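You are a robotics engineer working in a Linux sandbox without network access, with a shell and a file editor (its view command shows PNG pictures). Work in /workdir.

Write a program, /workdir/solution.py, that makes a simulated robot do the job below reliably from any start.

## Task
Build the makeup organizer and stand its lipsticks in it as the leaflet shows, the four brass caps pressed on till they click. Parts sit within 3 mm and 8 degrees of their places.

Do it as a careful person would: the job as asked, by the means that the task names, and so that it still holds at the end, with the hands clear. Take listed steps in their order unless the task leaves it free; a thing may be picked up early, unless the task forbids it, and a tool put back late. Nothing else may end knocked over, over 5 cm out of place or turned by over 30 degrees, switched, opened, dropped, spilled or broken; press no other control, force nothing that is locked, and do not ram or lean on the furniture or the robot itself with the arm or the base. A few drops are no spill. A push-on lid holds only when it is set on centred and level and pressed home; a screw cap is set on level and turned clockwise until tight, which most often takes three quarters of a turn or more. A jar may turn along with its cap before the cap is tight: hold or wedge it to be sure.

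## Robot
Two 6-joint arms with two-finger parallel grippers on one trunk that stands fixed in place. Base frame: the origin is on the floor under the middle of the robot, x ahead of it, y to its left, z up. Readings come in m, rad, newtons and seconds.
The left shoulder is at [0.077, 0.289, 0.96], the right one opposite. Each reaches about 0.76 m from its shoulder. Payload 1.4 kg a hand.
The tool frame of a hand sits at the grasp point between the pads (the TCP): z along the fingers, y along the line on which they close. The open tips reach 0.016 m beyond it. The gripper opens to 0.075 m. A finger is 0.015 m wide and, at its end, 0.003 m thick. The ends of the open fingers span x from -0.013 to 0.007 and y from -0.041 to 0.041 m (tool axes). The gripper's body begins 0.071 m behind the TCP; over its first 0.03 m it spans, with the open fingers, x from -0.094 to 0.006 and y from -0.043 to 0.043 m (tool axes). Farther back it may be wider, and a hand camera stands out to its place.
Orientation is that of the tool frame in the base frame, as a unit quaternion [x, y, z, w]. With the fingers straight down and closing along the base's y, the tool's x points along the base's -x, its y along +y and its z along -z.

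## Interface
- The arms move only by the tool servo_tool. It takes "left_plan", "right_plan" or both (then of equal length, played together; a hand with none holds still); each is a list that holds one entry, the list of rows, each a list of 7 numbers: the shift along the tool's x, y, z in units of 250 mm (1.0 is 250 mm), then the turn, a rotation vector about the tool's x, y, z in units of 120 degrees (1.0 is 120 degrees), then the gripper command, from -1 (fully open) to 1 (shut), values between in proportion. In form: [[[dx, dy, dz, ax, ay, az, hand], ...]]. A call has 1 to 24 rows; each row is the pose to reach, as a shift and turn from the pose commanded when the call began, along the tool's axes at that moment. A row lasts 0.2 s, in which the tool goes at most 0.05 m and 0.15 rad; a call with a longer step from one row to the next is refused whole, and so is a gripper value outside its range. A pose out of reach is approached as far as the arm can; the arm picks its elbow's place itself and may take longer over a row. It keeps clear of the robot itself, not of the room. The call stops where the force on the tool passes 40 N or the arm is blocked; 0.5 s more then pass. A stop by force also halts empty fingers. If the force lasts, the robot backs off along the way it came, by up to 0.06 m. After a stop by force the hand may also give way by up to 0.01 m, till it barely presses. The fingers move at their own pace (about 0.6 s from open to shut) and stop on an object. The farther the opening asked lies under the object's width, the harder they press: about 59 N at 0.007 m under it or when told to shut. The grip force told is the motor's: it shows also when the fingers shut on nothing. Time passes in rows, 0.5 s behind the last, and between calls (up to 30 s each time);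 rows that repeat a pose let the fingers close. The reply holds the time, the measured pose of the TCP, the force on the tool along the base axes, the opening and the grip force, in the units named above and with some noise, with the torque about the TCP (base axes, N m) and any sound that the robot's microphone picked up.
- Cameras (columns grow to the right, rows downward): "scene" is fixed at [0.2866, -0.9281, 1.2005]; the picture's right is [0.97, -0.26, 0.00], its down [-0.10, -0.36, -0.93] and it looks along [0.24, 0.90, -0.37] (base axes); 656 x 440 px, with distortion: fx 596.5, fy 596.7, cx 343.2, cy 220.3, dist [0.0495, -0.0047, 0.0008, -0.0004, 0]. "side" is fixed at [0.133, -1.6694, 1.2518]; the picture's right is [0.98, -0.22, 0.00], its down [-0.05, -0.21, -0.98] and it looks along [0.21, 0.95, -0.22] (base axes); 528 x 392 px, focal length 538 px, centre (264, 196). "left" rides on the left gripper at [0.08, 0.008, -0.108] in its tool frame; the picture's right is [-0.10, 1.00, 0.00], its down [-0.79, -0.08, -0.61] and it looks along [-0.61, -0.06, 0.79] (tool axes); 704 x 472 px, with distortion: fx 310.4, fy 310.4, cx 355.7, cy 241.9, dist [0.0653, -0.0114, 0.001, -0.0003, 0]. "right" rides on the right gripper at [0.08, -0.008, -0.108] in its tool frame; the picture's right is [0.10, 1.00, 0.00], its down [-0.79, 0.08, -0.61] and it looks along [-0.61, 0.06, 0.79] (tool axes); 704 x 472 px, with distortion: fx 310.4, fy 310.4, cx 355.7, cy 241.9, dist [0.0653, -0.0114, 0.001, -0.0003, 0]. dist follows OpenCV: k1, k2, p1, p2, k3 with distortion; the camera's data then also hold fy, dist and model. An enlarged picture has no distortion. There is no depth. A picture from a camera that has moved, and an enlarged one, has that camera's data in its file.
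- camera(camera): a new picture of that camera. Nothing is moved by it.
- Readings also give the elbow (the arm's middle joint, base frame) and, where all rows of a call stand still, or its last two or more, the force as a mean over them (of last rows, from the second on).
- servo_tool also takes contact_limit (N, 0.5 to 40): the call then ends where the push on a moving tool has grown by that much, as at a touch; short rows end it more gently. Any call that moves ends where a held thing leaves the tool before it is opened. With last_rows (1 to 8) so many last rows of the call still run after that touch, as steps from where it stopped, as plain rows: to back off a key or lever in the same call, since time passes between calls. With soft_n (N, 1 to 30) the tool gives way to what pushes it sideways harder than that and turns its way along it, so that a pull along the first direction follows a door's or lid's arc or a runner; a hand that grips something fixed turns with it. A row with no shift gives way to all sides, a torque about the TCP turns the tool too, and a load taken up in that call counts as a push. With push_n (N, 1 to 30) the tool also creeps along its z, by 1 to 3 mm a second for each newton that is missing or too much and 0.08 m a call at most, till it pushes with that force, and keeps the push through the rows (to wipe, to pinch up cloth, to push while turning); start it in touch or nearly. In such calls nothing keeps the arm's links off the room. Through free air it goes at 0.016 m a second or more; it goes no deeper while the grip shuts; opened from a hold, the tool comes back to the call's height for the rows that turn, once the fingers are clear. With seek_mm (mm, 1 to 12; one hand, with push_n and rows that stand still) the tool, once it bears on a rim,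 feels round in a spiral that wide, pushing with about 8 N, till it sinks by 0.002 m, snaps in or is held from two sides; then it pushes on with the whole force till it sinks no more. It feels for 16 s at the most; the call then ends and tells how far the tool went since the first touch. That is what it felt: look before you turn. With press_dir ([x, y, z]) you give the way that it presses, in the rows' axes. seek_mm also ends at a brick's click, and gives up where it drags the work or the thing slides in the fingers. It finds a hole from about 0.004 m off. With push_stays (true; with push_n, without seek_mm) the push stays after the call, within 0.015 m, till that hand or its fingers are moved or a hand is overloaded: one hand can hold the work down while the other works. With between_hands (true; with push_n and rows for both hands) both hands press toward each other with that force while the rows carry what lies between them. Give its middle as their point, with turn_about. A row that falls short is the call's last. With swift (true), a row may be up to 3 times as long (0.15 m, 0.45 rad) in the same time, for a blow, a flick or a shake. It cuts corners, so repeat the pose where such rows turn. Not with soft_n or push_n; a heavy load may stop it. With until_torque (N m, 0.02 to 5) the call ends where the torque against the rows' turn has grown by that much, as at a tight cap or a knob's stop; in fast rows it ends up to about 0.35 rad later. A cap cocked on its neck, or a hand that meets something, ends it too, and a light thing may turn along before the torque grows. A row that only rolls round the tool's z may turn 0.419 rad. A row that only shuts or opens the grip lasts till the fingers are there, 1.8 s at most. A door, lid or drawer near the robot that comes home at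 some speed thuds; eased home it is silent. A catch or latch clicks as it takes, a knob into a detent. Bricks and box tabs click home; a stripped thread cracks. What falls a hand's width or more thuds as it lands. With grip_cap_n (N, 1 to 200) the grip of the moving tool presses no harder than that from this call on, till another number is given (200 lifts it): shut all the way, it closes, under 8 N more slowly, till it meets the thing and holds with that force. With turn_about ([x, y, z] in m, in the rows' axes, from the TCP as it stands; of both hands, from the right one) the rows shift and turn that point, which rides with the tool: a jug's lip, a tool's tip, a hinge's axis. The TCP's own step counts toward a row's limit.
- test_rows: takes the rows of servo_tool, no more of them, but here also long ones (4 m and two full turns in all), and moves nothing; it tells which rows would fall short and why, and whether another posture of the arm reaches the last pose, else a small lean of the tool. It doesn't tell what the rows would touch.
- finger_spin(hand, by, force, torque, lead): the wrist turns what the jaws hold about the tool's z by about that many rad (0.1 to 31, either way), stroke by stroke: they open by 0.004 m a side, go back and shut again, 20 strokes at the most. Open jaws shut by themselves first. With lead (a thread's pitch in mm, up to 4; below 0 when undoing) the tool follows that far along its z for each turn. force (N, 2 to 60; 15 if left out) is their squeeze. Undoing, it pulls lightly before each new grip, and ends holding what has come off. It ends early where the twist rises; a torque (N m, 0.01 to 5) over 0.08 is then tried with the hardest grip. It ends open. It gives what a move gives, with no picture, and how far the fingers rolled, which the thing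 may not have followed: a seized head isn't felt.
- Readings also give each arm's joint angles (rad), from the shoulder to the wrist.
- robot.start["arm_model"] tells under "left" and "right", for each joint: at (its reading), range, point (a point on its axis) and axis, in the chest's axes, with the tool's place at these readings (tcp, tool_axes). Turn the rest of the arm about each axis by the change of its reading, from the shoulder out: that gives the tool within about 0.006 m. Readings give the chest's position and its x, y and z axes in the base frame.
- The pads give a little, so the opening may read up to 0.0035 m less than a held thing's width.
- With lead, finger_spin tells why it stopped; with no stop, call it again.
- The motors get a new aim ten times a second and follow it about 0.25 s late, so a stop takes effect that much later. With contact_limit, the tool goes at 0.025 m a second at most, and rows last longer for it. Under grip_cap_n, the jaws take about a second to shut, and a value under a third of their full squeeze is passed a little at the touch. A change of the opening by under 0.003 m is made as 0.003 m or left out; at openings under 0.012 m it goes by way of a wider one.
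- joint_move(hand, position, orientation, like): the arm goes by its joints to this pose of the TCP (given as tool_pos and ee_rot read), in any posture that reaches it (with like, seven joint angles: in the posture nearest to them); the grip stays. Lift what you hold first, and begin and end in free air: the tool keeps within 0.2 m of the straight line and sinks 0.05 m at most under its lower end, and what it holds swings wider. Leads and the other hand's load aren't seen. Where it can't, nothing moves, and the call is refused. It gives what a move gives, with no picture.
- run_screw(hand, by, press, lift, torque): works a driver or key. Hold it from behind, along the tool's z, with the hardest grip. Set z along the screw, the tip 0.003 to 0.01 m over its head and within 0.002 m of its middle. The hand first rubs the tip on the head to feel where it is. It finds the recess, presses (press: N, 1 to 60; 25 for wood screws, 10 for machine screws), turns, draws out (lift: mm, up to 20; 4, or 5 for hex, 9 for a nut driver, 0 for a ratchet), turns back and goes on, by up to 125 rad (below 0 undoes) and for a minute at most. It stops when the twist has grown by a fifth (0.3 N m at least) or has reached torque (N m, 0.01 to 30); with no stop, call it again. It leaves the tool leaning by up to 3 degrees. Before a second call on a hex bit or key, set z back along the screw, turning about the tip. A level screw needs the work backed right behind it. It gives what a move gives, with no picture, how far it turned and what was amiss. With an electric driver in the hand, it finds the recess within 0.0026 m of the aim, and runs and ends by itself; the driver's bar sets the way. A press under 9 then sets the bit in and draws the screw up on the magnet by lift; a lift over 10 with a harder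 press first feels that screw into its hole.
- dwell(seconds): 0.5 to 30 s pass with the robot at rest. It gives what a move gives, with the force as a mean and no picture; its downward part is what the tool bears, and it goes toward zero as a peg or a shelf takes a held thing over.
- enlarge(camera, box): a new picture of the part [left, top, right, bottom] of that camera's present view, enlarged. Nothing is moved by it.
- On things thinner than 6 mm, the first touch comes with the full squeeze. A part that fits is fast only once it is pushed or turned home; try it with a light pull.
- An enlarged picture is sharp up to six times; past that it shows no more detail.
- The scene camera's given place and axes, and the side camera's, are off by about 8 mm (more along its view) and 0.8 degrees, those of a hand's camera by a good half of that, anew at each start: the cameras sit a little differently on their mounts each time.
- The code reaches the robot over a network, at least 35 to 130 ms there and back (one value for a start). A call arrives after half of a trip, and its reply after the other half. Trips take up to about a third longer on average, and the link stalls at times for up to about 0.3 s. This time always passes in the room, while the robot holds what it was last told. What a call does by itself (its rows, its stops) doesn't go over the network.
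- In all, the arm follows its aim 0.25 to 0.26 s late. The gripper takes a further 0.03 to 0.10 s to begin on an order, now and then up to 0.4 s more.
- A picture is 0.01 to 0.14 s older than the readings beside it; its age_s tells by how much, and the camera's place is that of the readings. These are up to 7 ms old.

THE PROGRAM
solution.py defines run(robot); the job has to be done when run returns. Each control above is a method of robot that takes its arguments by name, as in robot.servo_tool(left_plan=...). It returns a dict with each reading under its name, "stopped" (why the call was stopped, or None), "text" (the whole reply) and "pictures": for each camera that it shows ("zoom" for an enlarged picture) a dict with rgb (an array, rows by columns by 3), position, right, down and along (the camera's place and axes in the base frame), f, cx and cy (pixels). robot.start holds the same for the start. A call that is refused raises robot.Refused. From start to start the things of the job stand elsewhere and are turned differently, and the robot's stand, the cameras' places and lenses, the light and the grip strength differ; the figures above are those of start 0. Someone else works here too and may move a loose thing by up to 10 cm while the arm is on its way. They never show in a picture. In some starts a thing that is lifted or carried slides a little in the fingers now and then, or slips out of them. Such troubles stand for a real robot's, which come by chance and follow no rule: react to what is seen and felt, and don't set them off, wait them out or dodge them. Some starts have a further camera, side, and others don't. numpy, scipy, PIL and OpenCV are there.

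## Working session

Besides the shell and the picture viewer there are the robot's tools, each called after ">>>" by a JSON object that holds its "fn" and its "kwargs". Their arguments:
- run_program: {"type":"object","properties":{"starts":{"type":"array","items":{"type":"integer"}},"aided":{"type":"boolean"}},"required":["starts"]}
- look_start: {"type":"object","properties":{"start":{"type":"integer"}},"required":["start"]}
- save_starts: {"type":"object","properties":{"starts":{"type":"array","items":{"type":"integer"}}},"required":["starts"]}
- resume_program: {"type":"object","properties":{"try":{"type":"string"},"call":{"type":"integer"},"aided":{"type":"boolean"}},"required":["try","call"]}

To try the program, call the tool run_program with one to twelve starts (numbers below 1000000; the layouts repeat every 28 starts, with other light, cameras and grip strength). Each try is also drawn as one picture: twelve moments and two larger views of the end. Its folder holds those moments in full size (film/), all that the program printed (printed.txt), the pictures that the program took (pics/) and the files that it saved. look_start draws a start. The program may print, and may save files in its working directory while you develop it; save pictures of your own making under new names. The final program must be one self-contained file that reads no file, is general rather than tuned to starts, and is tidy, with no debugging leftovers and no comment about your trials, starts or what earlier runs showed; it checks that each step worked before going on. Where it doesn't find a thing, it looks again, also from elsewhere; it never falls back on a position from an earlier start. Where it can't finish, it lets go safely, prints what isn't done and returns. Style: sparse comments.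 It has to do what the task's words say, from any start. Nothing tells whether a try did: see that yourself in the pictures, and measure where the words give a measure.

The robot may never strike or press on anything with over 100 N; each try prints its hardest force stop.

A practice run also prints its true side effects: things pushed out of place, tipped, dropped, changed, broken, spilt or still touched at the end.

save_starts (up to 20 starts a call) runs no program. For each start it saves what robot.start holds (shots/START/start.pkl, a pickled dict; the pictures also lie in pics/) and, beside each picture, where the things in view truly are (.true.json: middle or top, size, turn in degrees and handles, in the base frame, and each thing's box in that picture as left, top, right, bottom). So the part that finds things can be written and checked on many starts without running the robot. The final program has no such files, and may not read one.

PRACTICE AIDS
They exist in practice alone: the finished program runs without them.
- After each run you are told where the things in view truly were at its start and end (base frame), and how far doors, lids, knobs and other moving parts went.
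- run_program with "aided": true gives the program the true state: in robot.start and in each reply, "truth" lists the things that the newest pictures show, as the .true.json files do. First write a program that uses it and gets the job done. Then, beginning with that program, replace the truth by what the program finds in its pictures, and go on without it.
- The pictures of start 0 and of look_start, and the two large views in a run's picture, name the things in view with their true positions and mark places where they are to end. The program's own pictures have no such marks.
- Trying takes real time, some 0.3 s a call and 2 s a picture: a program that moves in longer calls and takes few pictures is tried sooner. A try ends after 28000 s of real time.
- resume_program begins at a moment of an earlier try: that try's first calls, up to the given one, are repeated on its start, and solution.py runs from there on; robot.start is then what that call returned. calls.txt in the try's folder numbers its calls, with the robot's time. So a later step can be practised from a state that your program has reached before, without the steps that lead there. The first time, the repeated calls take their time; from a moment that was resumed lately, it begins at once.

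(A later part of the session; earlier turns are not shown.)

```bash
cd /workdir; cat dev/src/g_work.py; cat dev/hook.py
```

```text
# ---------------------------------------------------------------- the work

SURVEY = [(.33, .14, .98, -10, 0), (.5, .14, .98, -15, 18), (.5, .46, .98, 15, 18), (.33, .46, .98, 10, 0)]
SECOND_LOOKS = [(.58, .3, .99, 0, 35), (.52, .02, 1., -35, 33), (.5, .56, .98, 35, 25), (.42, .3, .94, 0, 5),
                (.38, .02, .96, -45, 10), (.6, .16, 1.02, -5, 42), (.3, .6, .97, 45, 5), (.27, .3, .95, 0, 0)]
HOMES = [(.06 + .29 * np.cos(a * DEG), .3 + .29 * np.sin(a * DEG), 1.01, a, 12) for a in (40, 60, 80, 100)]
STIRRED = {WALL: (0, 0, 0, 0, 1, 0), SHORT: (0, 0, 0, 0, 0, 2), **dict.fromkeys(LIPSTICKS, (1, 1, 0, .3, .3, 0))}
IN_HAND = np.array([1, .15, 1, .5, 2, .5])


def station(arm, x, y, z, yaw, tilt):
    return tool_pose([x, y * arm.side, z], yaw * arm.side, tilt)


class Builder(Planner):
    def __init__(self, robot):
        super().__init__(robot)
        self.clicked, self.sited, self.drags = set(), False, Counter()
        self.move, self.tries, self.sought = None, Counter(), set()
        self.homes = [self.choose_home(arm) for arm in self.arms]

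    def choose_home(self, arm):
        """The resting pose in which the arm hides least of the table from the scene camera."""
        X = np.stack(np.meshgrid(np.linspace(.38, .6, 8), np.linspace(-.25, .3, 16), TABLE + .08), -1).reshape(-1, 3)
        homes, eye = [station(arm, *home) for home in HOMES], self.fixed[0].pose()[:3, 3]
        return min(homes, key=lambda T: hidden(eye, X, [(None, *s, .01) for s in hand(T, OPEN)], arm.balls(arm.solve(T)[0])).sum())

    def go(self, arm, T):
        q, room = arm.solve(T)
        if room < -.035:
            raise Trouble(f'out of the {arm.name} arm\'s reach')
        if arm.lost:
            arm.take_command()
        arm.glide(self.route(arm, q), .7 if arm.held else 1)

    def retire(self, *arms):
        for arm in arms:
            home = self.homes[self.arms.index(arm)]
            if not arm.held and np.linalg.norm(arm.tool.pose()[:3, 3] - home[:3, 3]) > .05:
                self.go(arm, home)

    def other(self, arm):
        return self.arms[arm is self.arms[0]]

    def missing(self):
        return [b for b in self.bodies if b.parent is None and (not b.known or b.credit < 2) and b is not self.leaflet]

    def search(self, stations, enough=True):
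        """Looks over the table from one place after another, till each thing has been seen twice."""
        for arm in self.arms:
            for place in stations:
                if enough and not self.missing():
                    return
                self.retire(self.other(arm))
                arm.opening = OPEN * (arm.aligned < 2)
                try:
                    self.go(arm, station(arm, *place))
                except Trouble as trouble:
                    log('   ', trouble)
                    continue
                self.scan(arm.camera)

    def survey(self):
        self.search(SURVEY, False)
        self.retire(*self.arms)
        self.scan(self.fixed[0])
        for camera in self.fixed[1:]:
            self.look(camera)
        self.find_leaflet()
        for k in range(0, len(SECOND_LOOKS), 2):
            log('missing', [(b.name, b.known) for b in self.missing()])
            self.search(SECOND_LOOKS[k:k + 2])
            for body in self.missing():
                if k and body.shape is CAP:
                    body.known = False
        self.rack_home = self.racks[1].pose()

    def confirm(self, arm, body, points=None):
        for _ in range(2):
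            if body in self.look(arm.camera, points)[1]:
                return
            points = None
        raise Trouble(f'the {body.name} is not where it was')

    def follow(self, arm, body, points=None):
        """Checks that the part is still held, and sees how it lies in the fingers."""
        if not self.move.holding():
            raise Trouble(f'the {body.name} has slipped out')
        if body not in self.look(arm.camera, points)[1] and points is not None:
            self.look(arm.camera)

    def approach(self, arm, body, T, opening, rise):
        """Brings the open fingers to the pose T on the body."""
        self.retire(self.other(arm))
        arm.opening, planned = opening, body.pose() @ T
        self.go(arm, lifted(body.pose() @ T, rise))
        for _ in range(2):
            self.confirm(arm, body)
            change = twist(inv(planned) @ body.pose() @ T)
            if np.linalg.norm(change[:3]) > .012 or np.linalg.norm(change[3:]) > 7 * DEG and len(body.shape.boxes):
                raise Trouble(f'the {body.name} has moved')
            arm.line(lifted(body.pose() @ T, rise - .025))
        arm.settle(lifted(body.pose() @ T, rise - .025), PAD, 2.5 * MM)
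        arm.line(body.pose() @ T, pace=.2)
        return arm.settle(body.pose() @ T, PAD, 1.5 * MM)

    def pinch(self, move):
        arm, body, grips, rack, self.move = move.arm, move.body, move.grips, self.racks[1], move
        miss = self.approach(arm, body, move.T, move.opening, grips.rise[move.row])
        self.seen, reply = [], arm.grip(0, grips.squeeze)
        log('took', body.name, 'miss %.1f gap %.1f' % (miss / MM, arm.gap / MM), reply[arm.name + '_grasp_force'])
        if body.parent is rack:
            held, skewed = body.pose() @ move.T @ inv(move.G), abs(heading(move.T @ inv(move.G))) / DEG
            rack.shift(inv(rack.pose()) @ level(held) @ inv(level(body.pose())) @ rack.pose())
            body.shift(inv(body.pose()) @ held)
            rack.blur(ON_TABLE * (1 + skewed / 6))
            body.blur([skewed / 8, 0, 0, 0, 0, 0])
        if not move.holding():
            arm.grip(move.opening)
            raise Trouble(f'the fingers missed the {body.name}')

    def take(self, move):
        arm, body, G = move.arm, move.body, move.G_put
        self.pinch(move)
        self.done.discard(body)
        body.shift(move.G @ inv(G))
        if body.parent in self.racks:
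            move.origin = Seat(body.parent, level(body.local), 9.3, (8, 8, .5, 8, 8, 3), clear=24)
        else:
            move.origin = self.seats[body] if body.parent else Seat(None, body.local.copy(), clear=24)
        body.attach(arm.tool)
        body.blur([.7, 3, .7, 3, 1.5, 3], G)
        fixed = [1, 3, 5] if len(body.shape.boxes) else [1, 3]
        H = adjoint(inv(G)) @ body.relative(arm.tool)[1]
        self.belief.observe(H[fixed], -twist(body.local @ G)[fixed], np.array([.5 * MM, DEG, DEG])[:len(fixed)])
        arm.held, arm.weight, body.play = body, move.grips.weight, (5 * IN_HAND, G)
        log('   in hand', twist(body.local @ G) / np.repeat([MM, DEG], 3))
        up = body.pose()[:3, 2] * max(.03, move.origin.mouth + .012) if move.origin.parent else EZ * .03
        arm.line(pose(up) @ arm.tool.pose(), pace=.2, strict=False)
        body.blur(IN_HAND, G)
        self.follow(arm, body)
        log('   in hand', twist(body.local @ G) / np.repeat([MM, DEG], 3))

    def offset(self, body, seat):
        """Shift and turn of the body from its seat, in the seat's axes."""
        T = inv(seat.pose()) @ body.pose()
        return twist(inv(seat.axes) @ (T if len(body.shape.boxes) else T @ spin(-heading(T))) @ seat.axes)

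    def second_view(self, body, points):
        """Refines the body's pose with the fixed camera that sees it best."""
        def shown(camera):
            others, balls = self.blockers()
            inside = (abs(camera.plain.project(apply(inv(camera.pose()), points)) / camera.plain.c - 1) < .9).all(1)
            return (inside > hidden(camera.pose()[:3, 3], points, [o for o in others if o[0] is not body], balls)).mean()

        camera, saved = max(self.fixed, key=lambda c: shown(c) + .2 * (c is self.fixed[0])), self.belief.save()
        if shown(camera) > .2:
            if body not in self.look(camera, points)[1]:
                self.belief.restore(saved)

    def watch(self, arm, body, seat, close):
        body.blur(body.play[0] / 15, body.play[1])
        low = body.shape.hull * [1, 1, .5]
        points = np.vstack([apply(body.pose(), low), apply(seat.poses()[-1], low * 1.2)])
        self.follow(arm, body, points if close else None)
        if not close and seat.parent and not set(self.seen) & {seat.parent, seat.parent.parent}:
            self.confirm(arm, seat.parent)
        log('   watch', self.offset(body, seat) / np.repeat([MM, DEG], 3), 'sd', body.spread(seat.parent))
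        if close and seat.parent:
            self.second_view(body, points)
            log('   scene', self.offset(body, seat) / np.repeat([MM, DEG], 3), 'sd', body.spread(seat.parent))

    def insert(self, arm, body, seat):
        """Lines the held part up in front of its seat by sight, and feels it in."""
        for attempt in range(4):
            fitting = Fitting(arm, body, seat, attempt)
            for _ in range(2):
                arm.line(fitting.tool(fitting.aim), pace=.2, strict=False)
                if seat.parent:
                    self.watch(arm, body, seat, True)
                if np.linalg.norm((fitting.state() - fitting.aim)[:2]) < 2.5 * MM:
                    break
            arm.settle(fitting.tool(fitting.aim), fitting.foot, .8 * MM, 3)
            if fitting.run():
                return
            self.base.blur(ON_TABLE * 1.5)
        raise Trouble(f'the {body.name} did not go in')

    def press(self, arm, cap, seat):
        """Pushes the held cap down its rod, harder and harder, till it clicks."""
        for force in (4, 7, 10, 13, 16, 20, 24):
            if 'snap' in self.sounds or 'click' in self.sounds:
                return self.clicked.add(cap)
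            try:
                arm.play([arm.solve(seat.pose() @ inv(cap.local))[0]] * (6 if arm.lost else 3), -EZ * force, cap.local[:3, 3], free=False)
            except Stopped as stop:
                log('   ', stop)
            log('   press', force, self.offset(cap, seat) / np.repeat([MM, DEG], 3), self.sounds)
        raise Trouble('the cap did not click')

    def let_go(self, move):
        """Opens the fingers as far as there is room, and leaves the part to come to rest in its seat."""
        arm, body, seat, grips = move.arm, move.body, move.seat, move.grips
        arm.relax()
        gaps = np.minimum(grips.release[move.row] + np.arange(4) * 3 * MM, OPEN)
        tools = lifted(arm.tool.pose(), np.repeat([0, .01, .02], len(gaps)))
        room = distances(hand(tools, np.tile(gaps, 3)), self.obstacles(None, [body])[:-1], ROOM).reshape(-1, len(gaps)).min(0)
        arm.held, arm.weight = None, 0.
        body.attach(seat.parent)
        arm.grip(gaps[np.minimum(room, (gaps - grips.width[move.row]) / 2).argmax()])
        miss = twist(inv(seat.poses()[-1]) @ body.pose())
        body.blur([1, 1, 1 + abs(miss[2]) / MM, 2, 2, 2])
        self.belief.observe(body.relative(seat.parent)[1], -miss, seat.play * np.repeat([MM, DEG], 3))
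        body.play = (np.array([3, 3, 3, 4, 4, 4]), I4) if seat.parent else LOOSE
        self.base.blur(ON_TABLE * .7)
        for other in self.done:
            other.blur(STIRRED.get(other.shape, 0))
        arm.rise(grips.rise[move.row])

    def carry_out(self, move):
        """Makes the move, or the first of those that clear its way."""
        if move.in_way:
            self.reserved += move.ground()
            return self.set_aside(move.in_way)
        self.take(move)
        self.put_down(move)

    def put_down(self, move):
        arm, body, seat = move.arm, move.body, move.seat
        self.go(arm, seat.poses()[0] @ inv(body.local))
        self.watch(arm, body, seat, False)
        self.sounds = ''
        self.tries[body] += 1
        self.insert(arm, body, seat)
        if body.shape is CAP and seat.parent:
            self.press(arm, body, seat)
        self.let_go(move)
        if body not in self.clicked and body not in self.look(arm.camera)[1]:
            self.look_for(body)
        log('placed', body.name, self.offset(body, seat) / np.repeat([MM, DEG], 3))
        for part in self.done | {body}:
            self.check(part)

    def set_aside(self, things):
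        moves = []
        for body in things:
            try:
                moves.append(self.plan(body, True))
            except Trouble:
                continue
            if not moves[-1].in_way:
                break
        if not moves or len(self.reserved) > 90:
            raise Trouble(f'no room for the {things[0].name}')
        self.carry_out(moves[-1])

    def push_in(self, drawer):
        """Pushes a drawer home by its knob, with the fingers shut."""
        seat = self.seats[drawer]
        out = self.offset(drawer, seat)[2] / MM
        way = Seat(self.base, seat.T @ mm(0, 0, -1.2), way=[(0, -out - 10, 40), (0, -out - 10, 0), (0, 1, 0)])
        options = [(arm, *self.assess(arm, drawer, way, KNOB_PUSH)) for arm in self.arms]
        arm, cost, in_way = min(options, key=lambda option: option[1].min())
        if not np.isfinite(cost.min()):
            raise Trouble('no way to push the drawer in')
        row = cost.argmin()
        G = KNOB_PUSH.T[row, 0]
        log('push', arm.name, 'tilt %.0f' % (np.arccos(-G[2, 2]) / DEG), 'cost %.1f' % cost.min(), in_way[row, 0])
        if in_way[row, 0]:
            self.reserved += [apply(T @ G, PALM.hull) for T in way.poses()]
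            return self.set_aside(in_way[row, 0])
        self.move = Move(arm, drawer, row, G, G, 0)
        self.approach(arm, drawer, mm(0, -10, 0) @ G, 0, .04)
        arm.line(way.pose() @ mm(0, 2, 0) @ G, pace=.12, push=way.pose()[:3, 1] * min(1.5 + sum(drawer in f for f in self.failed), 4), point=PAD, free=False)
        log('   pushed', twist(inv(way.pose()) @ arm.tool.pose() @ inv(G)) / np.repeat([MM, DEG], 3))
        left = np.clip(-(inv(way.pose()) @ arm.tool.pose() @ inv(G))[1, 3], 0, out * MM)
        drawer.put(self.base, way.T @ pose(-EY * left), [.5, 1.5, .1, .1, .1, .4])
        drawer.play = (.5, 8, .1, .1, .1, .4), I4
        self.base.blur(ON_TABLE * 2)
        arm.line(way.pose() @ pose(-EY * (left + .015)) @ G, way.pose() @ pose([0, -left - .02, .045]) @ G, pace=.25, strict=False)
        self.look(arm.camera)
        self.second_view(drawer, apply(drawer.pose(), DRAWER.hull))
        log('   drawer', self.offset(drawer, seat) / np.repeat([MM, DEG], 3), drawer.spread(self.base))
        if self.offset(drawer, seat)[2] > 1.8 * MM:
            raise Trouble('the drawer is not shut')
        drawer.put(self.base, way.T, .3)
        self.check(drawer)

    def make_site(self, urgent=()):
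        """One move toward having the base where the arms can work on it; False if none is needed."""
        move, path = self.plan_site(2 + 3 * self.drags[self.base], urgent) or (None, self.base.pose()[None])
        if not move and len(self.family(self.base)) == 1:
            return False
        in_way = self.shut_in(path[-1]) + list(move.in_way if move else ())
        if in_way:
            self.reserved += [apply(path, BASE.hull).reshape(-1, 3), apply(path[-1], WORKSPACE)] + (move.ground() if move else [])
            self.set_aside(in_way)
        elif move:
            self.drag(self.base, move, path, 4.5 + .8 * sum(GRIPS[b.shape].weight for b in self.family(self.base)[1:]))
        self.sited = not in_way and not move
        return not self.sited

    def shift_rack(self, wanted):
        """One move toward having the mirror's rack where the wanted thing can be taken; False if none helps."""
        rack = self.racks[1]
        near = np.linalg.norm(wanted.pose()[:2, 3] - rack.pose()[:2, 3]) < .25
        if self.mirror.parent is not rack or not near or self.ease(wanted) < 6.5 + self.drags[rack]:
            return False
        move, path = self.plan_rack(wanted) or (None, None)
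        if move and move.in_way:
            self.reserved += [apply(path @ inv(rack.pose()) @ self.mirror.pose(), MIRROR.hull * [1, 25, 1]).reshape(-1, 3)] + move.ground()
            self.set_aside(move.in_way)
        elif move:
            self.drag(rack, move, path, 1)
        return bool(move)

    def drag(self, thing, move, path, force):
        """Slides the base or a rack along the path, by itself or by a part that stands in it."""
        arm = move.arm
        self.pinch(move)
        tool, way = inv(thing.pose()) @ arm.tool.pose(), unit(path[-1, :3, 3] - path[-2, :3, 3])
        thing.attach(arm.tool)
        try:
            arm.line(*path[1:] @ tool, pace=.15, strict=False, push=(way - EZ / 3) * force, point=PAD, free=False)
            log('dragged', thing.name, twist(inv(path[-1]) @ thing.pose()) / np.repeat([MM, DEG], 3))
            arm.relax()
        finally:
            T = level(thing.pose())
            thing.put(None, lifted(T, path[0, 2, 3] - T[2, 3]), [6, 6, 3, .5, .5, 4])
            for part in self.family(thing)[1:]:
                part.blur(*part.play or [IN_SLOT])
            arm.grip(move.opening)
            arm.rise(move.grips.rise[move.row])
        self.reserved = []
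        self.drags[thing] += 1
        self.confirm(arm, thing)
        self.look(self.fixed[0])
        log('now at', thing.pose()[:3, 3], heading(thing.pose()) / DEG)

    def check(self, body):
        """Counts a part as done while it is seen in its seat."""
        seat = self.seats[body]
        d, leeway = self.offset(body, seat), .25 * self.tries[body] + .5 * (body in self.done)
        if body.known and body.parent is seat.parent and np.linalg.norm(d[:2]) < (2.3 + leeway) * MM and abs(d[2]) < 2.2 * MM \
                and abs(d[3:]).max() < (6 + leeway) * DEG and (body.shape is not CAP or body in self.clicked):
            self.reserved = self.reserved if body in self.done else []
            self.done.add(body)
            body.play = (np.multiply(STIRRED[body.shape], 3), I4) if body.shape in STIRRED else None
        elif body.shape in STIRRED and not (body.shape is WALL and self.deck in self.done):
            self.done.discard(body)

    def advance(self, todo):
        """One move toward the seats of the parts of a step."""
        if not self.sited and self.deck.parent is None and self.make_site():
            return
        for body in todo:
            if body.shape is DRAWER and body.parent is self.base:
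                return self.push_in(body)
        pairs = [(todo[0], todo[0])]
        if len(todo) > 1:
            take = {b: np.array([self.assess(arm, b)[0].min(1) for arm in self.arms]) for b in todo}
            put = {b: np.array([self.assess(arm, b, self.seats[b])[0].min(1) for arm in self.arms]) for b in todo}
            loose = [b for b in todo if b not in self.family(self.base)]
            pairs = [(a, b) for a in todo for b in todo if a is b or a.shape is b.shape and a in loose and b in loose]
            pairs.sort(key=lambda p: min((take[p[0]] + put[p[1]]).min(), take[p[0]].min() + put[p[1]].min() + 5) - 3 * (p[0] is self.lipsticks[1]))
        if self.shift_rack(pairs[0][0]):
            return
        for body, owner in pairs[:4]:
            self.seats[body], self.seats[owner] = self.seats[owner], self.seats[body]
            try:
                move = self.plan(body)
            except Trouble:
                self.seats[body], self.seats[owner] = self.seats[owner], self.seats[body]
                continue
            return self.carry_out(move)
        if not self.make_site(todo):
            raise Trouble(f'no way to move the {todo[0].name}')

    def look_for(self, body):
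        """Looks at the body's last place from several sides, and then all over the table."""
        for arm, T in itertools.islice(self.viewpoints(body), 3):
            self.retire(self.other(arm))
            arm.opening = OPEN
            self.go(arm, T)
            view, seen = self.look(arm.camera)
            if body in seen or (not body.known or self.gone(view, body)) and body.parent is None and self.find(view, body):
                return
        if body.known and body.parent and not self.gone(view, body):
            return
        self.lose(body)
        self.search(SURVEY + SECOND_LOOKS)

    def lose(self, body):
        body.attach(None)
        body.play = LOOSE
        self.done.discard(body)
        for b in self.family(body):
            b.known = False

    def unload(self, move):
        """Gets rid of a part that didn't arrive: into its seat after all, back where it was, or down on the spot."""
        arm, body, way = move.arm, move.body, move.seat.poses()
        move.returns += 1
        if np.linalg.norm(body.pose()[:3, 3] - way[-1, :3, 3]) < np.linalg.norm(way[0, :3, 3] - way[-1, :3, 3]):
            arm.line(*way[[len(way) - 3, 0]] @ inv(body.local), pace=.15, strict=False, free=False)
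        for camera in (arm.camera, self.fixed[0]):
            self.scan(camera)
        if move.returns > 4:
            move.seat = Seat(None, lifted(level(body.pose()), TABLE - body.pose()[2, 3]))
            Fitting(arm, body, move.seat, 0).advance(2, MM, -3 * MM)
            return self.let_go(move)
        if move.returns > 1 + (body.shape in PLATES) or not self.base.known:
            move.seat = move.origin
        self.put_down(move)

    def recover(self):
        """Frees the hand after a move that went wrong, and finds out where the part is."""
        move, self.reserved = self.move, []
        arm, body = move.arm, move.body
        self.failed.append((arm, body, move.row))
        if arm.lost:
            arm.take_command()
        if arm.held and move.holding():
            self.unload(move)
        elif arm.held:
            arm.held, arm.weight = None, 0.
            self.lose(body)
            self.look_for(body)
        elif body not in self.seen:
            self.look_for(body)
        if body in self.seats:
            self.check(body)

    def todo(self):
        return next(filter(None, ([b for b in step if b not in self.done] for step in self.steps)), [])

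    def next_move(self):
        lost = {b for b in self.bodies if not b.known and b.parent is None}
        if self.move:
            self.recover()
        elif lost - self.sought or any(not b.known for b in self.todo() + [self.base]):
            self.sought = lost
            self.search(SURVEY + SECOND_LOOKS)
            if any(not b.known for b in self.todo() + [self.base]):
                raise Trouble('a part is not to be found')
        else:
            self.sought &= lost
            self.advance(self.todo())
        self.move = None
# ---- development harness (not part of the final program)
import os as _os, pickle as _pickle, time as _time, zlib as _zlib
np.set_printoptions(precision=2, suppress=True, linewidth=220)
class Recorder:
    def __init__(s, robot):
        s.robot, s.start, s.Refused, s.n = robot, robot.start, robot.Refused, 0
        s.file = open('tape.pkl', 'wb'); s.keep('start', {}, robot.start)
    def keep(s, name, kw, r):
        if isinstance(r, dict):
            r = dict(r); r['pictures'] = {c: {**p, 'rgb': cv2.imencode('.png', p['rgb'], [cv2.IMWRITE_PNG_COMPRESSION, 1])[1]} for c, p in r['pictures'].items()}
        _pickle.dump((name, kw, r), s.file); s.file.flush()
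    def __getattr__(s, name):
        def call(**kw):
            try: r = getattr(s.robot, name)(**kw)
            except s.Refused as e: s.keep(name, kw, str(e)); log('REFUSED', name, e); raise
            s.n += 1; s.keep(name, kw, r)
            if 'truth' in r: s.truth = r['truth']
            if r.get('stopped') or r.get('heard') not in (None,'','snap'): log('EVENT',s.n,r.get('time_s'),r.get('stopped'),'|',r.get('heard'))
            return r
        return call
_log = []
def log(*a):
    if not _log: _log.append(open('log.txt', 'w'))
    print(*a, file=_log[0], flush=True)
class _Pk(_pickle.Pickler):
    def persistent_id(s, o):
        if isinstance(o, Recorder): return 'robot'
        if isinstance(o, type) and globals().get(o.__name__) is o: return ('g', o.__name__)
        if isinstance(o, Shape): return ('l', LIPSTICKS.index(o)) if o in LIPSTICKS else ('g', [k for k, v in globals().items() if v is o][0])
        if isinstance(o, View): return ('v', o.f, tuple(o.c), o.w, o.h)
def checkpoint(S, tag=''):
    name = f'ck{S.robot.n + 1}.pkl'; _Pk(open(name, 'wb')).dump(S); log('CHECKPOINT', S.robot.n, tag, 'cpu %.0f' % _time.process_time(), 'rss', __import__('resource').getrusage(0).ru_maxrss//1024)
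def restore(path, robot):
    class U(_pickle.Unpickler):
        def persistent_load(s, p):
            if p == 'robot': return robot
            if p[0] == 'v':
                v = View.__new__(View); v.f, v.c, v.w, v.h = p[1], np.array(p[2]), p[3], p[4]; return v
            return globals()[p[1]] if p[0] == 'g' else LIPSTICKS[p[1]]
    return U(open(path, 'rb')).load()
_look = Scene.look; _shots = [0]
def _look2(S, camera, points=None):
    view, seen = _look(S, camera, points); _shots[0] += 1
    if isinstance(S.robot, Recorder):
        im = view.image.astype(np.uint8)[..., ::-1].copy(); known = [b for b in S.bodies if b.known]
        f = Fit(view, [b for b in known if b in seen or b.parent is not None or b.shape.radius > .1], S.blockers)
        if f.bodies: f.sample()
        if f.count:
            f.linearise(); o, w = view.match(f.u, f.normal, f.rim, f.colours, 1.2 * max(1, view.f * MM / np.median(f.depth) / 5))
            for u, k in zip(f.u, w): cv2.circle(im, tuple(np.rint(u * 8).astype(int)), 6, (0, 255, 0) if k > .4 else (0, 0, 255), -1, cv2.LINE_AA, 3)
        cv2.imwrite('o%03d.jpg' % S.robot.n, im); log('  picture', S.robot.n)
    return view, seen
Scene.look = _look2
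_digest = Scene.digest
def _digest2(S, view):
    if type(S.robot) is not Recorder: return _digest(S, view)
    import io; buf = io.BytesIO(); g, S.glimpses = S.glimpses, []; _Pk(buf).dump(S); S.glimpses = g
    at = _log[0].tell() if _log else 0; seen = _digest(S, view)
    text = open('log.txt').read()[at:] if _log else ''
    if any(w in text for w in ('refit', 'missed', 'faint')) or any(a.held and a.held not in seen for a in S.arms) or S.move and S.move.body not in seen:
        open('snap%d.pkl' % S.robot.n, 'wb').write(buf.getvalue())
    return seen
Scene.digest = _digest2
def load(path,robot):
    S=restore('/workdir/runs/'+path,robot); robot.n=int(path.split('ck')[1][:-4])-1
    class R: start=tape0(path.split('/')[0])
    F=Builder(R)
    for k,v in F.__dict__.items(): S.__dict__.setdefault(k,v)
    for a,b in zip(S.arms,F.arms):
        for k,v in b.__dict__.items(): a.__dict__.setdefault(k,v)
    return S,F
def tape0(run):
    r=_pickle.load(open('/workdir/shots/0/start.pkl','rb')); return r
def reseat(S,F):
    m=dict(zip(F.bodies,S.bodies)); new=list(F.seats.values())
    for s in new: s.parent=m[s.parent]
    S.seats={b:min(new,key=lambda n:abs(n.T-s.T).max()) for b,s in S.seats.items()}
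    S.steps=[[m[b] for b in st] for st in F.steps]; S.drags=S.drags if isinstance(S.drags,Counter) else Counter({S.base:S.drags}); S.jobs=[]; S.workloads[:]=np.nan
def which(robot,paths):
    q=np.r_[robot.start['left_tool_pos'],robot.start['right_tool_pos']]
    def far(p):
        S=restore('/workdir/runs/'+p,robot); return abs(np.concatenate([a.chain(a.reading,a.nominal)[6][:3,3] for a in S.arms])-q).max()
    S,F=load(min(paths,key=far),robot); reseat(S,F); return S
def perturb(size):
    init=Fitting.__init__
    def new(s,arm,body,seat,attempt):
        init(s,arm,body,seat,attempt)
        if seat.parent and body.shape not in LIPSTICKS:
            d=RANDOM.choice([-1,1],3)*RANDOM.uniform(.5,1,3)*size*MM*[1,1,.7/s.lever]; s.aim[[0,1,5]]+=d; log('   perturbed',d/[MM,MM,DEG])
    Fitting.__init__=new
def loop(S,limit=5,minutes=200,until=lambda S:False):
    n=idle=0; t0=_time.time(); skipped=[]
    while (S.todo() or S.move) and not until(S) and _time.time()-t0<minutes*60 and not _os.path.exists('/workdir/STOP'):
        before=len(S.done)
        try: S.next_move(); checkpoint(S)
        except Trouble as t: log('TROUBLE',t); print('TROUBLE',t); n+=1
        idle+=1
        if len(S.done)>before: n=idle=0
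        if (n>=limit or idle>22) and not any(a.held for a in S.arms) or n>limit+3:
            todo=S.todo(); log('SKIP',[b.name for b in todo]); print('SKIP',[b.name for b in todo]); n=idle=0; S.move=None; S.reserved=[]
            if not todo or todo[0] in S.walls+[S.deck] or any(a.held for a in S.arms): break
            skipped+=todo; S.done|=set(todo)
    try: S.retire(*S.arms)
    except Trouble as t: log('TROUBLE',t)
    for b,s in S.seats.items(): log('END',b.name,b in S.done and b not in skipped,S.offset(b,s)/np.repeat([MM,DEG],3) if b.parent is s.parent else '')
    print('not done:',[b.name for b in S.seats if b not in S.done or b in skipped])
```

```bash
cd /workdir; cat dev/src/a_geometry.py dev/src/b_shapes.py
```

```text
"""Builds the makeup organizer of the leaflet and stands the lipsticks in it.

One Kalman filter holds the errors of the arms and cameras and the poses of all things. It is fed by fitting the
things' edges to the pictures. Grasps, regrasps and paths are planned on that model, and each step is checked in it.
"""
import itertools
from collections import Counter

import cv2
import numpy as np
from scipy.spatial import ConvexHull
from scipy.spatial.transform import Rotation

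MM, DEG = 1e-3, np.pi / 180
EX, EY, EZ = np.eye(3)
I4 = np.eye(4)
TABLE = 0.74
RANDOM = np.random.default_rng(0)


class Trouble(Exception):
    """A step went wrong; it may be tried again after a fresh look."""


class Stopped(Trouble):
    """A move of an arm ended early."""


# ---------------------------------------------------------------- rigid motions

def length(v):
    return np.sqrt(np.einsum('...i,...i', v, v))


def unit(v):
    return v / np.maximum(length(v), 1e-12)[..., None]


def skew(v):
    return (np.asarray(v, float) @ np.array([[0, 0, 0, 0, 0, -1, 0, 1, 0], [0, 0, 1, 0, 0, 0, -1, 0, 0],
                                             [0, -1, 0, 1, 0, 0, 0, 0, 0]])).reshape(np.shape(v) + (3,))


def pose(p=(0, 0, 0), R=np.eye(3)):
    T = np.zeros(np.broadcast_shapes(np.shape(p)[:-1], np.shape(R)[:-2]) + (4, 4))
    T[..., :3, :3], T[..., :3, 3], T[..., 3, 3] = R, p, 1
    return T


def turn(v):
    K, a = skew(v), length(v)[..., None, None] + 1e-12
    return pose(R=np.eye(3) + np.sin(a) / a * K + (1 - np.cos(a)) / a ** 2 * K @ K)


def spin(angle):
    return turn(np.multiply.outer(angle, EZ))


def mm(x, y, z):
    return pose(np.array([x, y, z]) * MM)


def step(d):
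    """The motion of a small twist: shift, then rotation vector."""
    return pose(d[..., :3] + np.cross(d[..., 3:], d[..., :3]) / 2, turn(d[..., 3:])[..., :3, :3])


def twist(T):
    w = Rotation.from_matrix(T[..., :3, :3]).as_rotvec()
    return np.concatenate([T[..., :3, 3], w], -1)


def inv(T):
    R = np.swapaxes(T[..., :3, :3], -1, -2)
    return pose(-(R @ T[..., :3, 3:])[..., 0], R)


def apply(T, X):
    """Points X (m, 3) under one pose or a stack of poses."""
    return X @ np.swapaxes(T[..., :3, :3], -1, -2) + (T[..., None, :3, 3] if np.ndim(X) > 1 else T[..., :3, 3])


def adjoint(T):
    A = np.zeros((6, 6))
    A[:3, :3] = A[3:, 3:] = T[:3, :3]
    A[:3, 3:] = skew(T[:3, 3]) @ T[:3, :3]
    return A


def heading(T):
    return np.arctan2(T[..., 1, 0], T[..., 0, 0])


def level(T):
    return pose(T[..., :3, 3]) @ spin(heading(T))


def lifted(T, height):
    return pose(np.multiply.outer(height, EZ)) @ T


def wrap(angle):
    return (angle + np.pi) % (2 * np.pi) - np.pi


def thin(count, most):
    return np.unique(np.linspace(0, count - 1, min(count, most)).astype(int))


# ---------------------------------------------------------------- shapes (sizes in mm)

# Log red/green and blue/green against the table's, their spreads, and the range of log brightness.
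COLOURS = {
    'table': (0, 0, .035, .035, -1.0, .5),
    'white': (.17, -.19, .045, .055, -.3, 1.5),
    'paper': (.17, -.21, .05, .07, -.1, 1.5),
    'wood': (.37, -.51, .05, .085, -1.1, .5),
    'gold': (.31, -.82, .08, .16, -1.0, .7),
    'pink': (.48, -.07, .075, .045, -.7, .6),
    'green': (-.12, -.20, .04, .055, -1.4, .4),
    'red': (1.15, -.02, .22, .08, -1.2, .1),
    'purple': (.56, .37, .11, .11, -1.0, .2),
    'orange': (.72, -.55, .075, .10, -.9, .3),
    'dark': (.14, -.14, .06, .06, -3.0, -.4),
}
NAMES = list(COLOURS)


def segment(a, b, pitch):
    n = max(2, int(np.linalg.norm(b - a) / pitch + .6))
    return a + (np.arange(n)[:, None] + .5) / n * (b - a)


class Shape:
    """Boxes, convex hulls and turned profiles, with their edges as rows: point, tangent, two normals, id, colour."""

    def __init__(self, colour, boxes=(), lathes=(), hulls=(), lines=(), bevel=.5, pitch=2.):
        self.colour, self.bevel, self.pitch, self.rows = colour, bevel * MM, pitch * MM, []
        self.boxes = np.array(boxes, float).reshape(-1, 3, 2) * MM
        self.lathes = [(T, np.array(profile, float) * MM, tint) for T, profile, tint in lathes]
        self.corners = [np.array(list(itertools.product(*b))) for b in self.boxes] + [np.array(h) * MM for h in hulls]
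        faces = [np.unique(ConvexHull(c).equations.round(6), axis=0) for c in self.corners]
        most = max([len(f) for f in faces], default=1)
        self.planes = np.array([np.resize(f, (most, 4)) for f in faces]).reshape(-1, most, 4)
        for box in self.boxes:
            self.add_box(box)
        for T, profile, tint in self.lathes:
            self.add_circles(T, profile, tint)
        for a, b, n1, n2 in lines:
            a, b = np.array(a) * MM, np.array(b) * MM
            self.add(segment(a, b, self.pitch), unit(b - a), n1, n2, colour)
        self.edges = np.vstack(self.rows or [np.zeros((0, 14))])
        cloud = [self.edges[:, :3]]
        for c, planes in list(zip(self.corners, faces))[len(self.boxes):]:
            cloud += [c] + [segment(a, b, 4 * MM) for a, b in itertools.combinations(c, 2)
                            if (abs(np.c_[[a, b], [1, 1]] @ planes.T).max(0) < 1e-5).sum() > 1]
        for T, profile, _ in self.lathes:
            ring = spin(np.arange(12) * 30 * DEG)[:, :3, 0] * profile[:, 0].max()
            cloud += [apply(T, ring + EZ * h) for h in np.arange(profile[:, 1].min(), profile[:, 1].max(), 6 * MM)]
        cloud = np.vstack(cloud)
        self.low, self.high = cloud.min(0), cloud.max(0)
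        self.centre, self.radius = (self.low + self.high) / 2, np.linalg.norm(self.high - self.low) / 2
        self.hull = cloud[ConvexHull(cloud).vertices]
        cell = np.clip(self.radius / 8, 3 * MM, 9 * MM)
        self.cloud = np.vstack([self.hull[thin(len(self.hull), 40)],
                                cloud[np.unique(np.round(cloud / cell), axis=0, return_index=True)[1]]])
        inner = RANDOM.uniform(self.low, self.high, (1200, 3))
        self.inner = inner[self.distance(inner) <= 0]
        self.bulk = np.vstack(self.corners or [self.hull])

    def add(self, P, tangent, n1, n2, colour):
        tail = [len(self.rows), NAMES.index(colour)]
        self.rows.append(np.hstack([P] + [np.broadcast_to(x, (len(P), np.shape(x)[-1])) for x in (tangent, n1, n2, tail)]))

    def add_box(self, box):
        for k, si, sj in itertools.product(range(3), (0, 1), (0, 1)):
            i, j = (k + 1) % 3, (k + 2) % 3
            ends = np.zeros((2, 3))
            ends[:, k], ends[:, i], ends[:, j] = box[k], box[i, si], box[j, sj]
            P, u, v = segment(*ends, self.pitch), np.eye(3)[i] * (2 * si - 1), np.eye(3)[j] * (2 * sj - 1)
            beside = (P[:, None] + .2 * MM * np.array([u - v, v - u, u + v]))[:, :, None]
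            buried = ((beside > self.boxes[..., 0]) & (beside < self.boxes[..., 1])).all(3).any((1, 2))
            self.add(P[~buried], np.eye(3)[k], u, v, self.colour)

    def add_circles(self, T, profile, colour):
        normals, R = unit(np.diff(profile, axis=0)[:, ::-1] * [1, -1]), T[:3, :3].T
        for k, (r, h) in enumerate(profile):
            if r > 0:
                n = 20 if r < 5 * MM else 36 if r < 15 * MM else 72
                out = spin(np.arange(n) * 2 * np.pi / n)[:, :3, 0]
                n1, n2 = (out * a + EZ * b for a, b in normals[np.clip([k - 1, k], 0, len(normals) - 1)])
                self.add(apply(T, out * r + EZ * h), np.cross(EZ, out) @ R, n1 @ R, n2 @ R, colour)

    def outline(self, eye):
        """The edges that show from the eye: point, tangent, outward normal (zero on creases), id, colour."""
        E = self.edges
        facing = np.einsum('ikj,ij->ik', E[:, 6:12].reshape(-1, 2, 3), unit(eye - E[:, :3]))
        front = facing > np.where((E[:, [7, 10]] < 0) & (facing[:, ::-1] <= 0) & (self is MIRROR), .3, 0)
        E, rim = E[front.any(1)], (front[:, :1] ^ front[:, 1:])[front.any(1)]
        both = E[:, 6:9] + E[:, 9:12]
        out = unit(np.cross(E[:, 3:6], eye - E[:, :3]))
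        out *= np.sign((out * both).sum(1, keepdims=True))
        rounded = self.bevel * (np.where(rim, out, unit(both)) - both) * (E[:, 12:13] < 12 * len(self.boxes))
        rows = [np.hstack([E[:, :3] + rounded, E[:, 3:6], out * rim, E[:, 12:]])]
        for T, profile, colour in self.lathes:
            e = apply(inv(T), eye)
            for (r0, h0), (r1, h1) in zip(profile, profile[1:]):
                c = (r0 + (e[2] - h0) * (r1 - r0) / (h1 - h0)) / np.hypot(e[0], e[1]) if h1 > h0 + MM else 1
                for a in np.arctan2(e[1], e[0]) + np.arccos(c) * np.array([1, -1]) if abs(c) < 1 else ():
                    u = np.array([np.cos(a), np.sin(a), 0])
                    A, B = apply(T, np.array([u * r0 + EZ * h0, u * r1 + EZ * h1]))
                    P = segment(A, B, 1.2 * MM)
                    tail = [*unit(B - A), *T[:3, :3] @ u, len(self.rows) + len(rows), NAMES.index(colour)]
                    rows.append(np.hstack([P, np.tile(tail, (len(P), 1))]))
        return np.vstack(rows)

    def hides(self, eye, X, grow=0.):
        """Which of the points X lie behind this shape."""
        d = X - eye
        far = 1 - (MM + 2 * grow) / np.linalg.norm(d, axis=1)
        with np.errstate(all='ignore'):
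            slope = np.tensordot(d, self.planes[..., :3], (1, 2))
            t = -(self.planes[..., :3] @ eye + self.planes[..., 3] + self.bevel * .45 + .05 * MM - grow) / slope
            enter, leave = np.where(slope < 0, t, 0).max(2), np.where(slope >= 0, t, 9).min(2)
            hit = ((enter < leave) & (enter > 0) & (enter < far[:, None])).any(1)
            for T, profile, _ in self.lathes:
                e, u = apply(inv(T), eye), d @ T[:3, :3]
                for (r0, h0), (r1, h1) in zip(profile, profile[1:]):
                    if h0 == h1:
                        t = (h0 - e[2]) / u[:, 2]
                        r = np.hypot(e[0] + t * u[:, 0], e[1] + t * u[:, 1])
                        hit |= (t > 0) & (t < far) & (r > min(r0, r1)) & (r < max(r0, r1) - .1 * MM + grow)
                        continue
                    k = (r1 - r0) / (h1 - h0)
                    r, w = r0 + (grow - .1 * MM) * np.sign(h1 - h0) + k * (e[2] - h0), k * u[:, 2]
                    a, b, c = u[:, 0] ** 2 + u[:, 1] ** 2 - w * w, u[:, :2] @ e[:2] - r * w, e[:2] @ e[:2] - r * r
                    for t in (-b + np.sqrt(b * b - a * c) * np.array([[1], [-1]])) / a:
                        h = e[2] + t * u[:, 2]
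                        hit |= (t > 0) & (t < far) & (h > min(h0, h1)) & (h < max(h0, h1))
        return hit

    def outside(self, X):
        """Distance of the points from the bounding box."""
        return length(np.maximum(abs(X - self.centre) - (self.high - self.centre), 0))

    def distance(self, X):
        d = (self.planes[..., :3] @ X.T + self.planes[..., 3:]).max(1).min(0, initial=1.)
        for T, profile, _ in self.lathes:
            P, h = apply(inv(T), X), profile[:, 1]
            radial = np.hypot(P[:, 0], P[:, 1]) - profile[:, 0].max()
            d = np.minimum(d, np.maximum(radial, abs(P[:, 2] - (h.max() + h.min()) / 2) - np.ptp(h) / 2))
        return d

    def solids(self):
        """Corner points of each convex piece."""
        ring = spin(np.arange(12) * 30 * DEG)[:, :3, 0]
        return self.corners + [apply(T, np.vstack([ring * r + EZ * h for r, h in p])) for T, p, _ in self.lathes]


class Ball:
    """A piece of an arm."""
    centre, high, radius = np.zeros(3), np.full(3, 46 * MM), 46 * MM
    cloud = unit(np.array([p for p in itertools.product((-1, 0, 1), repeat=3) if any(p)])) * radius

    def distance(self, X):
        return length(X) - self.radius

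    outside = distance

    def solids(self):
        return [self.cloud]


def slotted(x0, x1, y, floor, top, slots):
    xs = [x0] + [x + s * half for x, half in slots for s in (-1, 1)] + [x1]
    return [(a, b, -y, y, floor, top) for a, b in zip(xs[::2], xs[1::2])]


def fence(x, y, a, b, wall_x, wall_y, z0, z1):
    return [(x - a - wall_x, x + a + wall_x, y - b - wall_y, y - b, z0, z1), (x - a - wall_x, x - a, y - b, y + b, z0, z1),
            (x - a - wall_x, x + a + wall_x, y + b, y + b + wall_y, z0, z1), (x + a, x + a + wall_x, y - b, y + b, z0, z1)]


def lipstick_shape(colour):
    return Shape(colour, lathes=[(I4, [(0, 0), (10, 0), (10, 23.5)], colour), (I4, [(10.3, 23.5), (10.3, 29)], 'gold'),
                                 (I4, [(10, 29), (10, 75.5), (9.4, 76), (0, 76)], colour)])


def finger_shape(side):
    """A finger about its inner face, in the tool's axes. Each section gives z, back x, front x and the two thicknesses."""
    sections = [(16, 7, -9, 3, 3), (-11, 7, -27, 6.3, 4), (-34, 7, -47, 16, 10), (-50, 7, -95, 25, 27), (-71, 7, -95, 29, 29)]
    rings = [[(x, y * side, z) for x, thick in ((back, a), (front, b)) for y in (0, thick)] for z, back, front, a, b in sections]
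    return Shape('dark', hulls=[a + b for a, b in zip(rings, rings[1:])], bevel=0)


def finger_edges():
    """The outline of the open fingers as the hand's camera sees it."""
    lines = [((6.05, 39.6, 11.85), (6.2, 43.4, -10), EX, (0, 1, .3)), ((6.25, 44.8, -14.7), (6.4, 55, -39.4), EX, (0, 1, .3)),
             ((-12.9, 36.8, 8), (-27.4, 36.8, -13), -EY, (-.82, 0, .57))]
    return Shape('dark', lines=[np.array(line) * [1, side, 1] for line in lines for side in (1, -1)], bevel=0)


# A part's frame is under its middle; x runs to the right as seen from the organizer's front, y to its back.
RODS = [(x, y) for y in (50, -50) for x in (122, -122)]
GROOVES = (100, 0, -100)
BASE = Shape('white', [(-135, 135, -65, 65, 2.7, 8), (-135, 135, -65, -55.4, 8, 14), (-135, 135, 55.4, 65, 8, 14),
                       (-104, 104, 57, 63.5, 14, 37.5)] + slotted(-135, 135, 55.4, 8, 14, [(x, 4.5) for x in GROOVES[::-1]]),
             [(mm(x, y, 0), [(2.9, 14), (2.9, 78.8), (1.7, 80), (0, 80)], 'gold') for x, y in RODS])
DECK = Shape('wood', [(-135, 135, -65, 65, 0, 8)] + fence(-42, -14, 41.9, 27.4, 4.1, 4.1, 8, 30)
             + fence(0, 46, 70.7, 2.9, 4.1, 5.2, 8, 24)
             + [(x, x + 2.8, y, y + 2.2, 8, 29.3) for x in (-83.9, -2.9) for y in (-18.1, -12.1)],
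             [(mm(x, y, 0), [(3.6, 8.01), (3.6, 8)], 'wood') for x, y in RODS]
             + [(mm(58, -12, 0), [(29.4, 8), (29.4, 17.6), (25.7, 17.6), (25.7, 8)], 'wood')])
WALL = Shape('wood', [(-4, 4, -55, 55, 0, 56)], pitch=1.5)
LONG = Shape('white', [(-41.5, 41.5, -1.5, 1.5, 0, 17)] + slotted(-41.5, 41.5, 1.5, 17, 34, [(-14.4, 1.8), (14.4, 1.8)]),
             bevel=.2, pitch=1.)
SHORT = Shape('white', [(-1.5, 1.5, -27, 27, 17, 34), (-1.5, 1.5, -27, -1.8, 0, 17), (-1.5, 1.5, 1.8, 27, 0, 17)],
              bevel=.2, pitch=1.)
MIRROR = Shape('pink', [(-70, 70, -2.5, 2.5, 0, 110)], pitch=1.5)
MIRROR.inner = MIRROR.inner[((abs(MIRROR.inner[:, 0]) > 64 * MM) | (MIRROR.inner[:, 2] > 104 * MM)) & (MIRROR.inner[:, 2] > 15 * MM)]
DRAWER = Shape('pink', [(-45, 45, -46.5, 61.7, 0, 2)] + fence(0, 7.6, 42.2, 51.3, 2.8, 2.8, 2, 47),
               [(mm(0, -46.5, 23) @ turn(EX * 90 * DEG), [(3.9, 0), (3.9, 7.5), (7.8, 7.5), (7.8, 13.5), (5.8, 15.5), (0, 15.5)],
                 'gold')], bevel=1.)
CUP = Shape('green', lathes=[(I4, [(0, 0), (25, 0), (25, 75), (22, 75), (22, 4), (0, 4)], 'green')])
CAP = Shape('gold', lathes=[(I4, [(3.2, 0), (7, 0), (7, 11), (4, 14), (0, 14)], 'gold')])
WALL_RACK = Shape('wood', [(-20, 190, -35, 35, 0, 5)]
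                  + slotted(-20, 190, 35, 5, 14.3, [(0, 5), (45, 5), (90, 5), (130, 2.3), (170, 2.3)]))
MIRROR_RACK = Shape('wood', [(-20, 60, -40, 40, 0, 5)] + slotted(-20, 60, 40, 5, 14.3, [(0, 2.3), (40, 3.4)]))
LEAFLET = Shape('white', [(-200, 200, 0, 3, 0, 300)], pitch=5.)
LEAFLET.colour = 'paper'
FINGERS = {side: finger_shape(side) for side in (1, -1)}
FINGER_EDGES = finger_edges()
PALM = Shape('dark', bevel=0, hulls=[list(itertools.product(*box)) for box in (
    ((-94, 8), (-45, 45), (-84, -69)), ((-20, 8), (-42, 42), (-69, -56)), ((-78, -10), (-34, 34), (-170, -84)),
    ((-92, -70), (-22, 22), (-108, -84)), ((-10, 80), (-14, 14), (-124, -112)))]
    + [[(x, y, z) for x, z in ((70, -115), (90, -100), (105, -120), (85, -135)) for y in (-21, 21)]])
PLATES = (WALL, LONG, SHORT, MIRROR)
LIPSTICKS = [lipstick_shape(colour) for colour in ('red', 'purple', 'orange')]
BALL = Ball()
TABLETOP = Shape('table', [(150, 1200, -1000, 1000, 700, 740)], pitch=500.)
PEDESTAL = Shape('dark', [(-100, 155, -500, 500, 700, 900), (-100, 140, -400, 400, 900, 920)], pitch=15.)
SHOULDER = Shape('dark', [(-80, 65, -60, 60, -60, 40)], pitch=15.)
```

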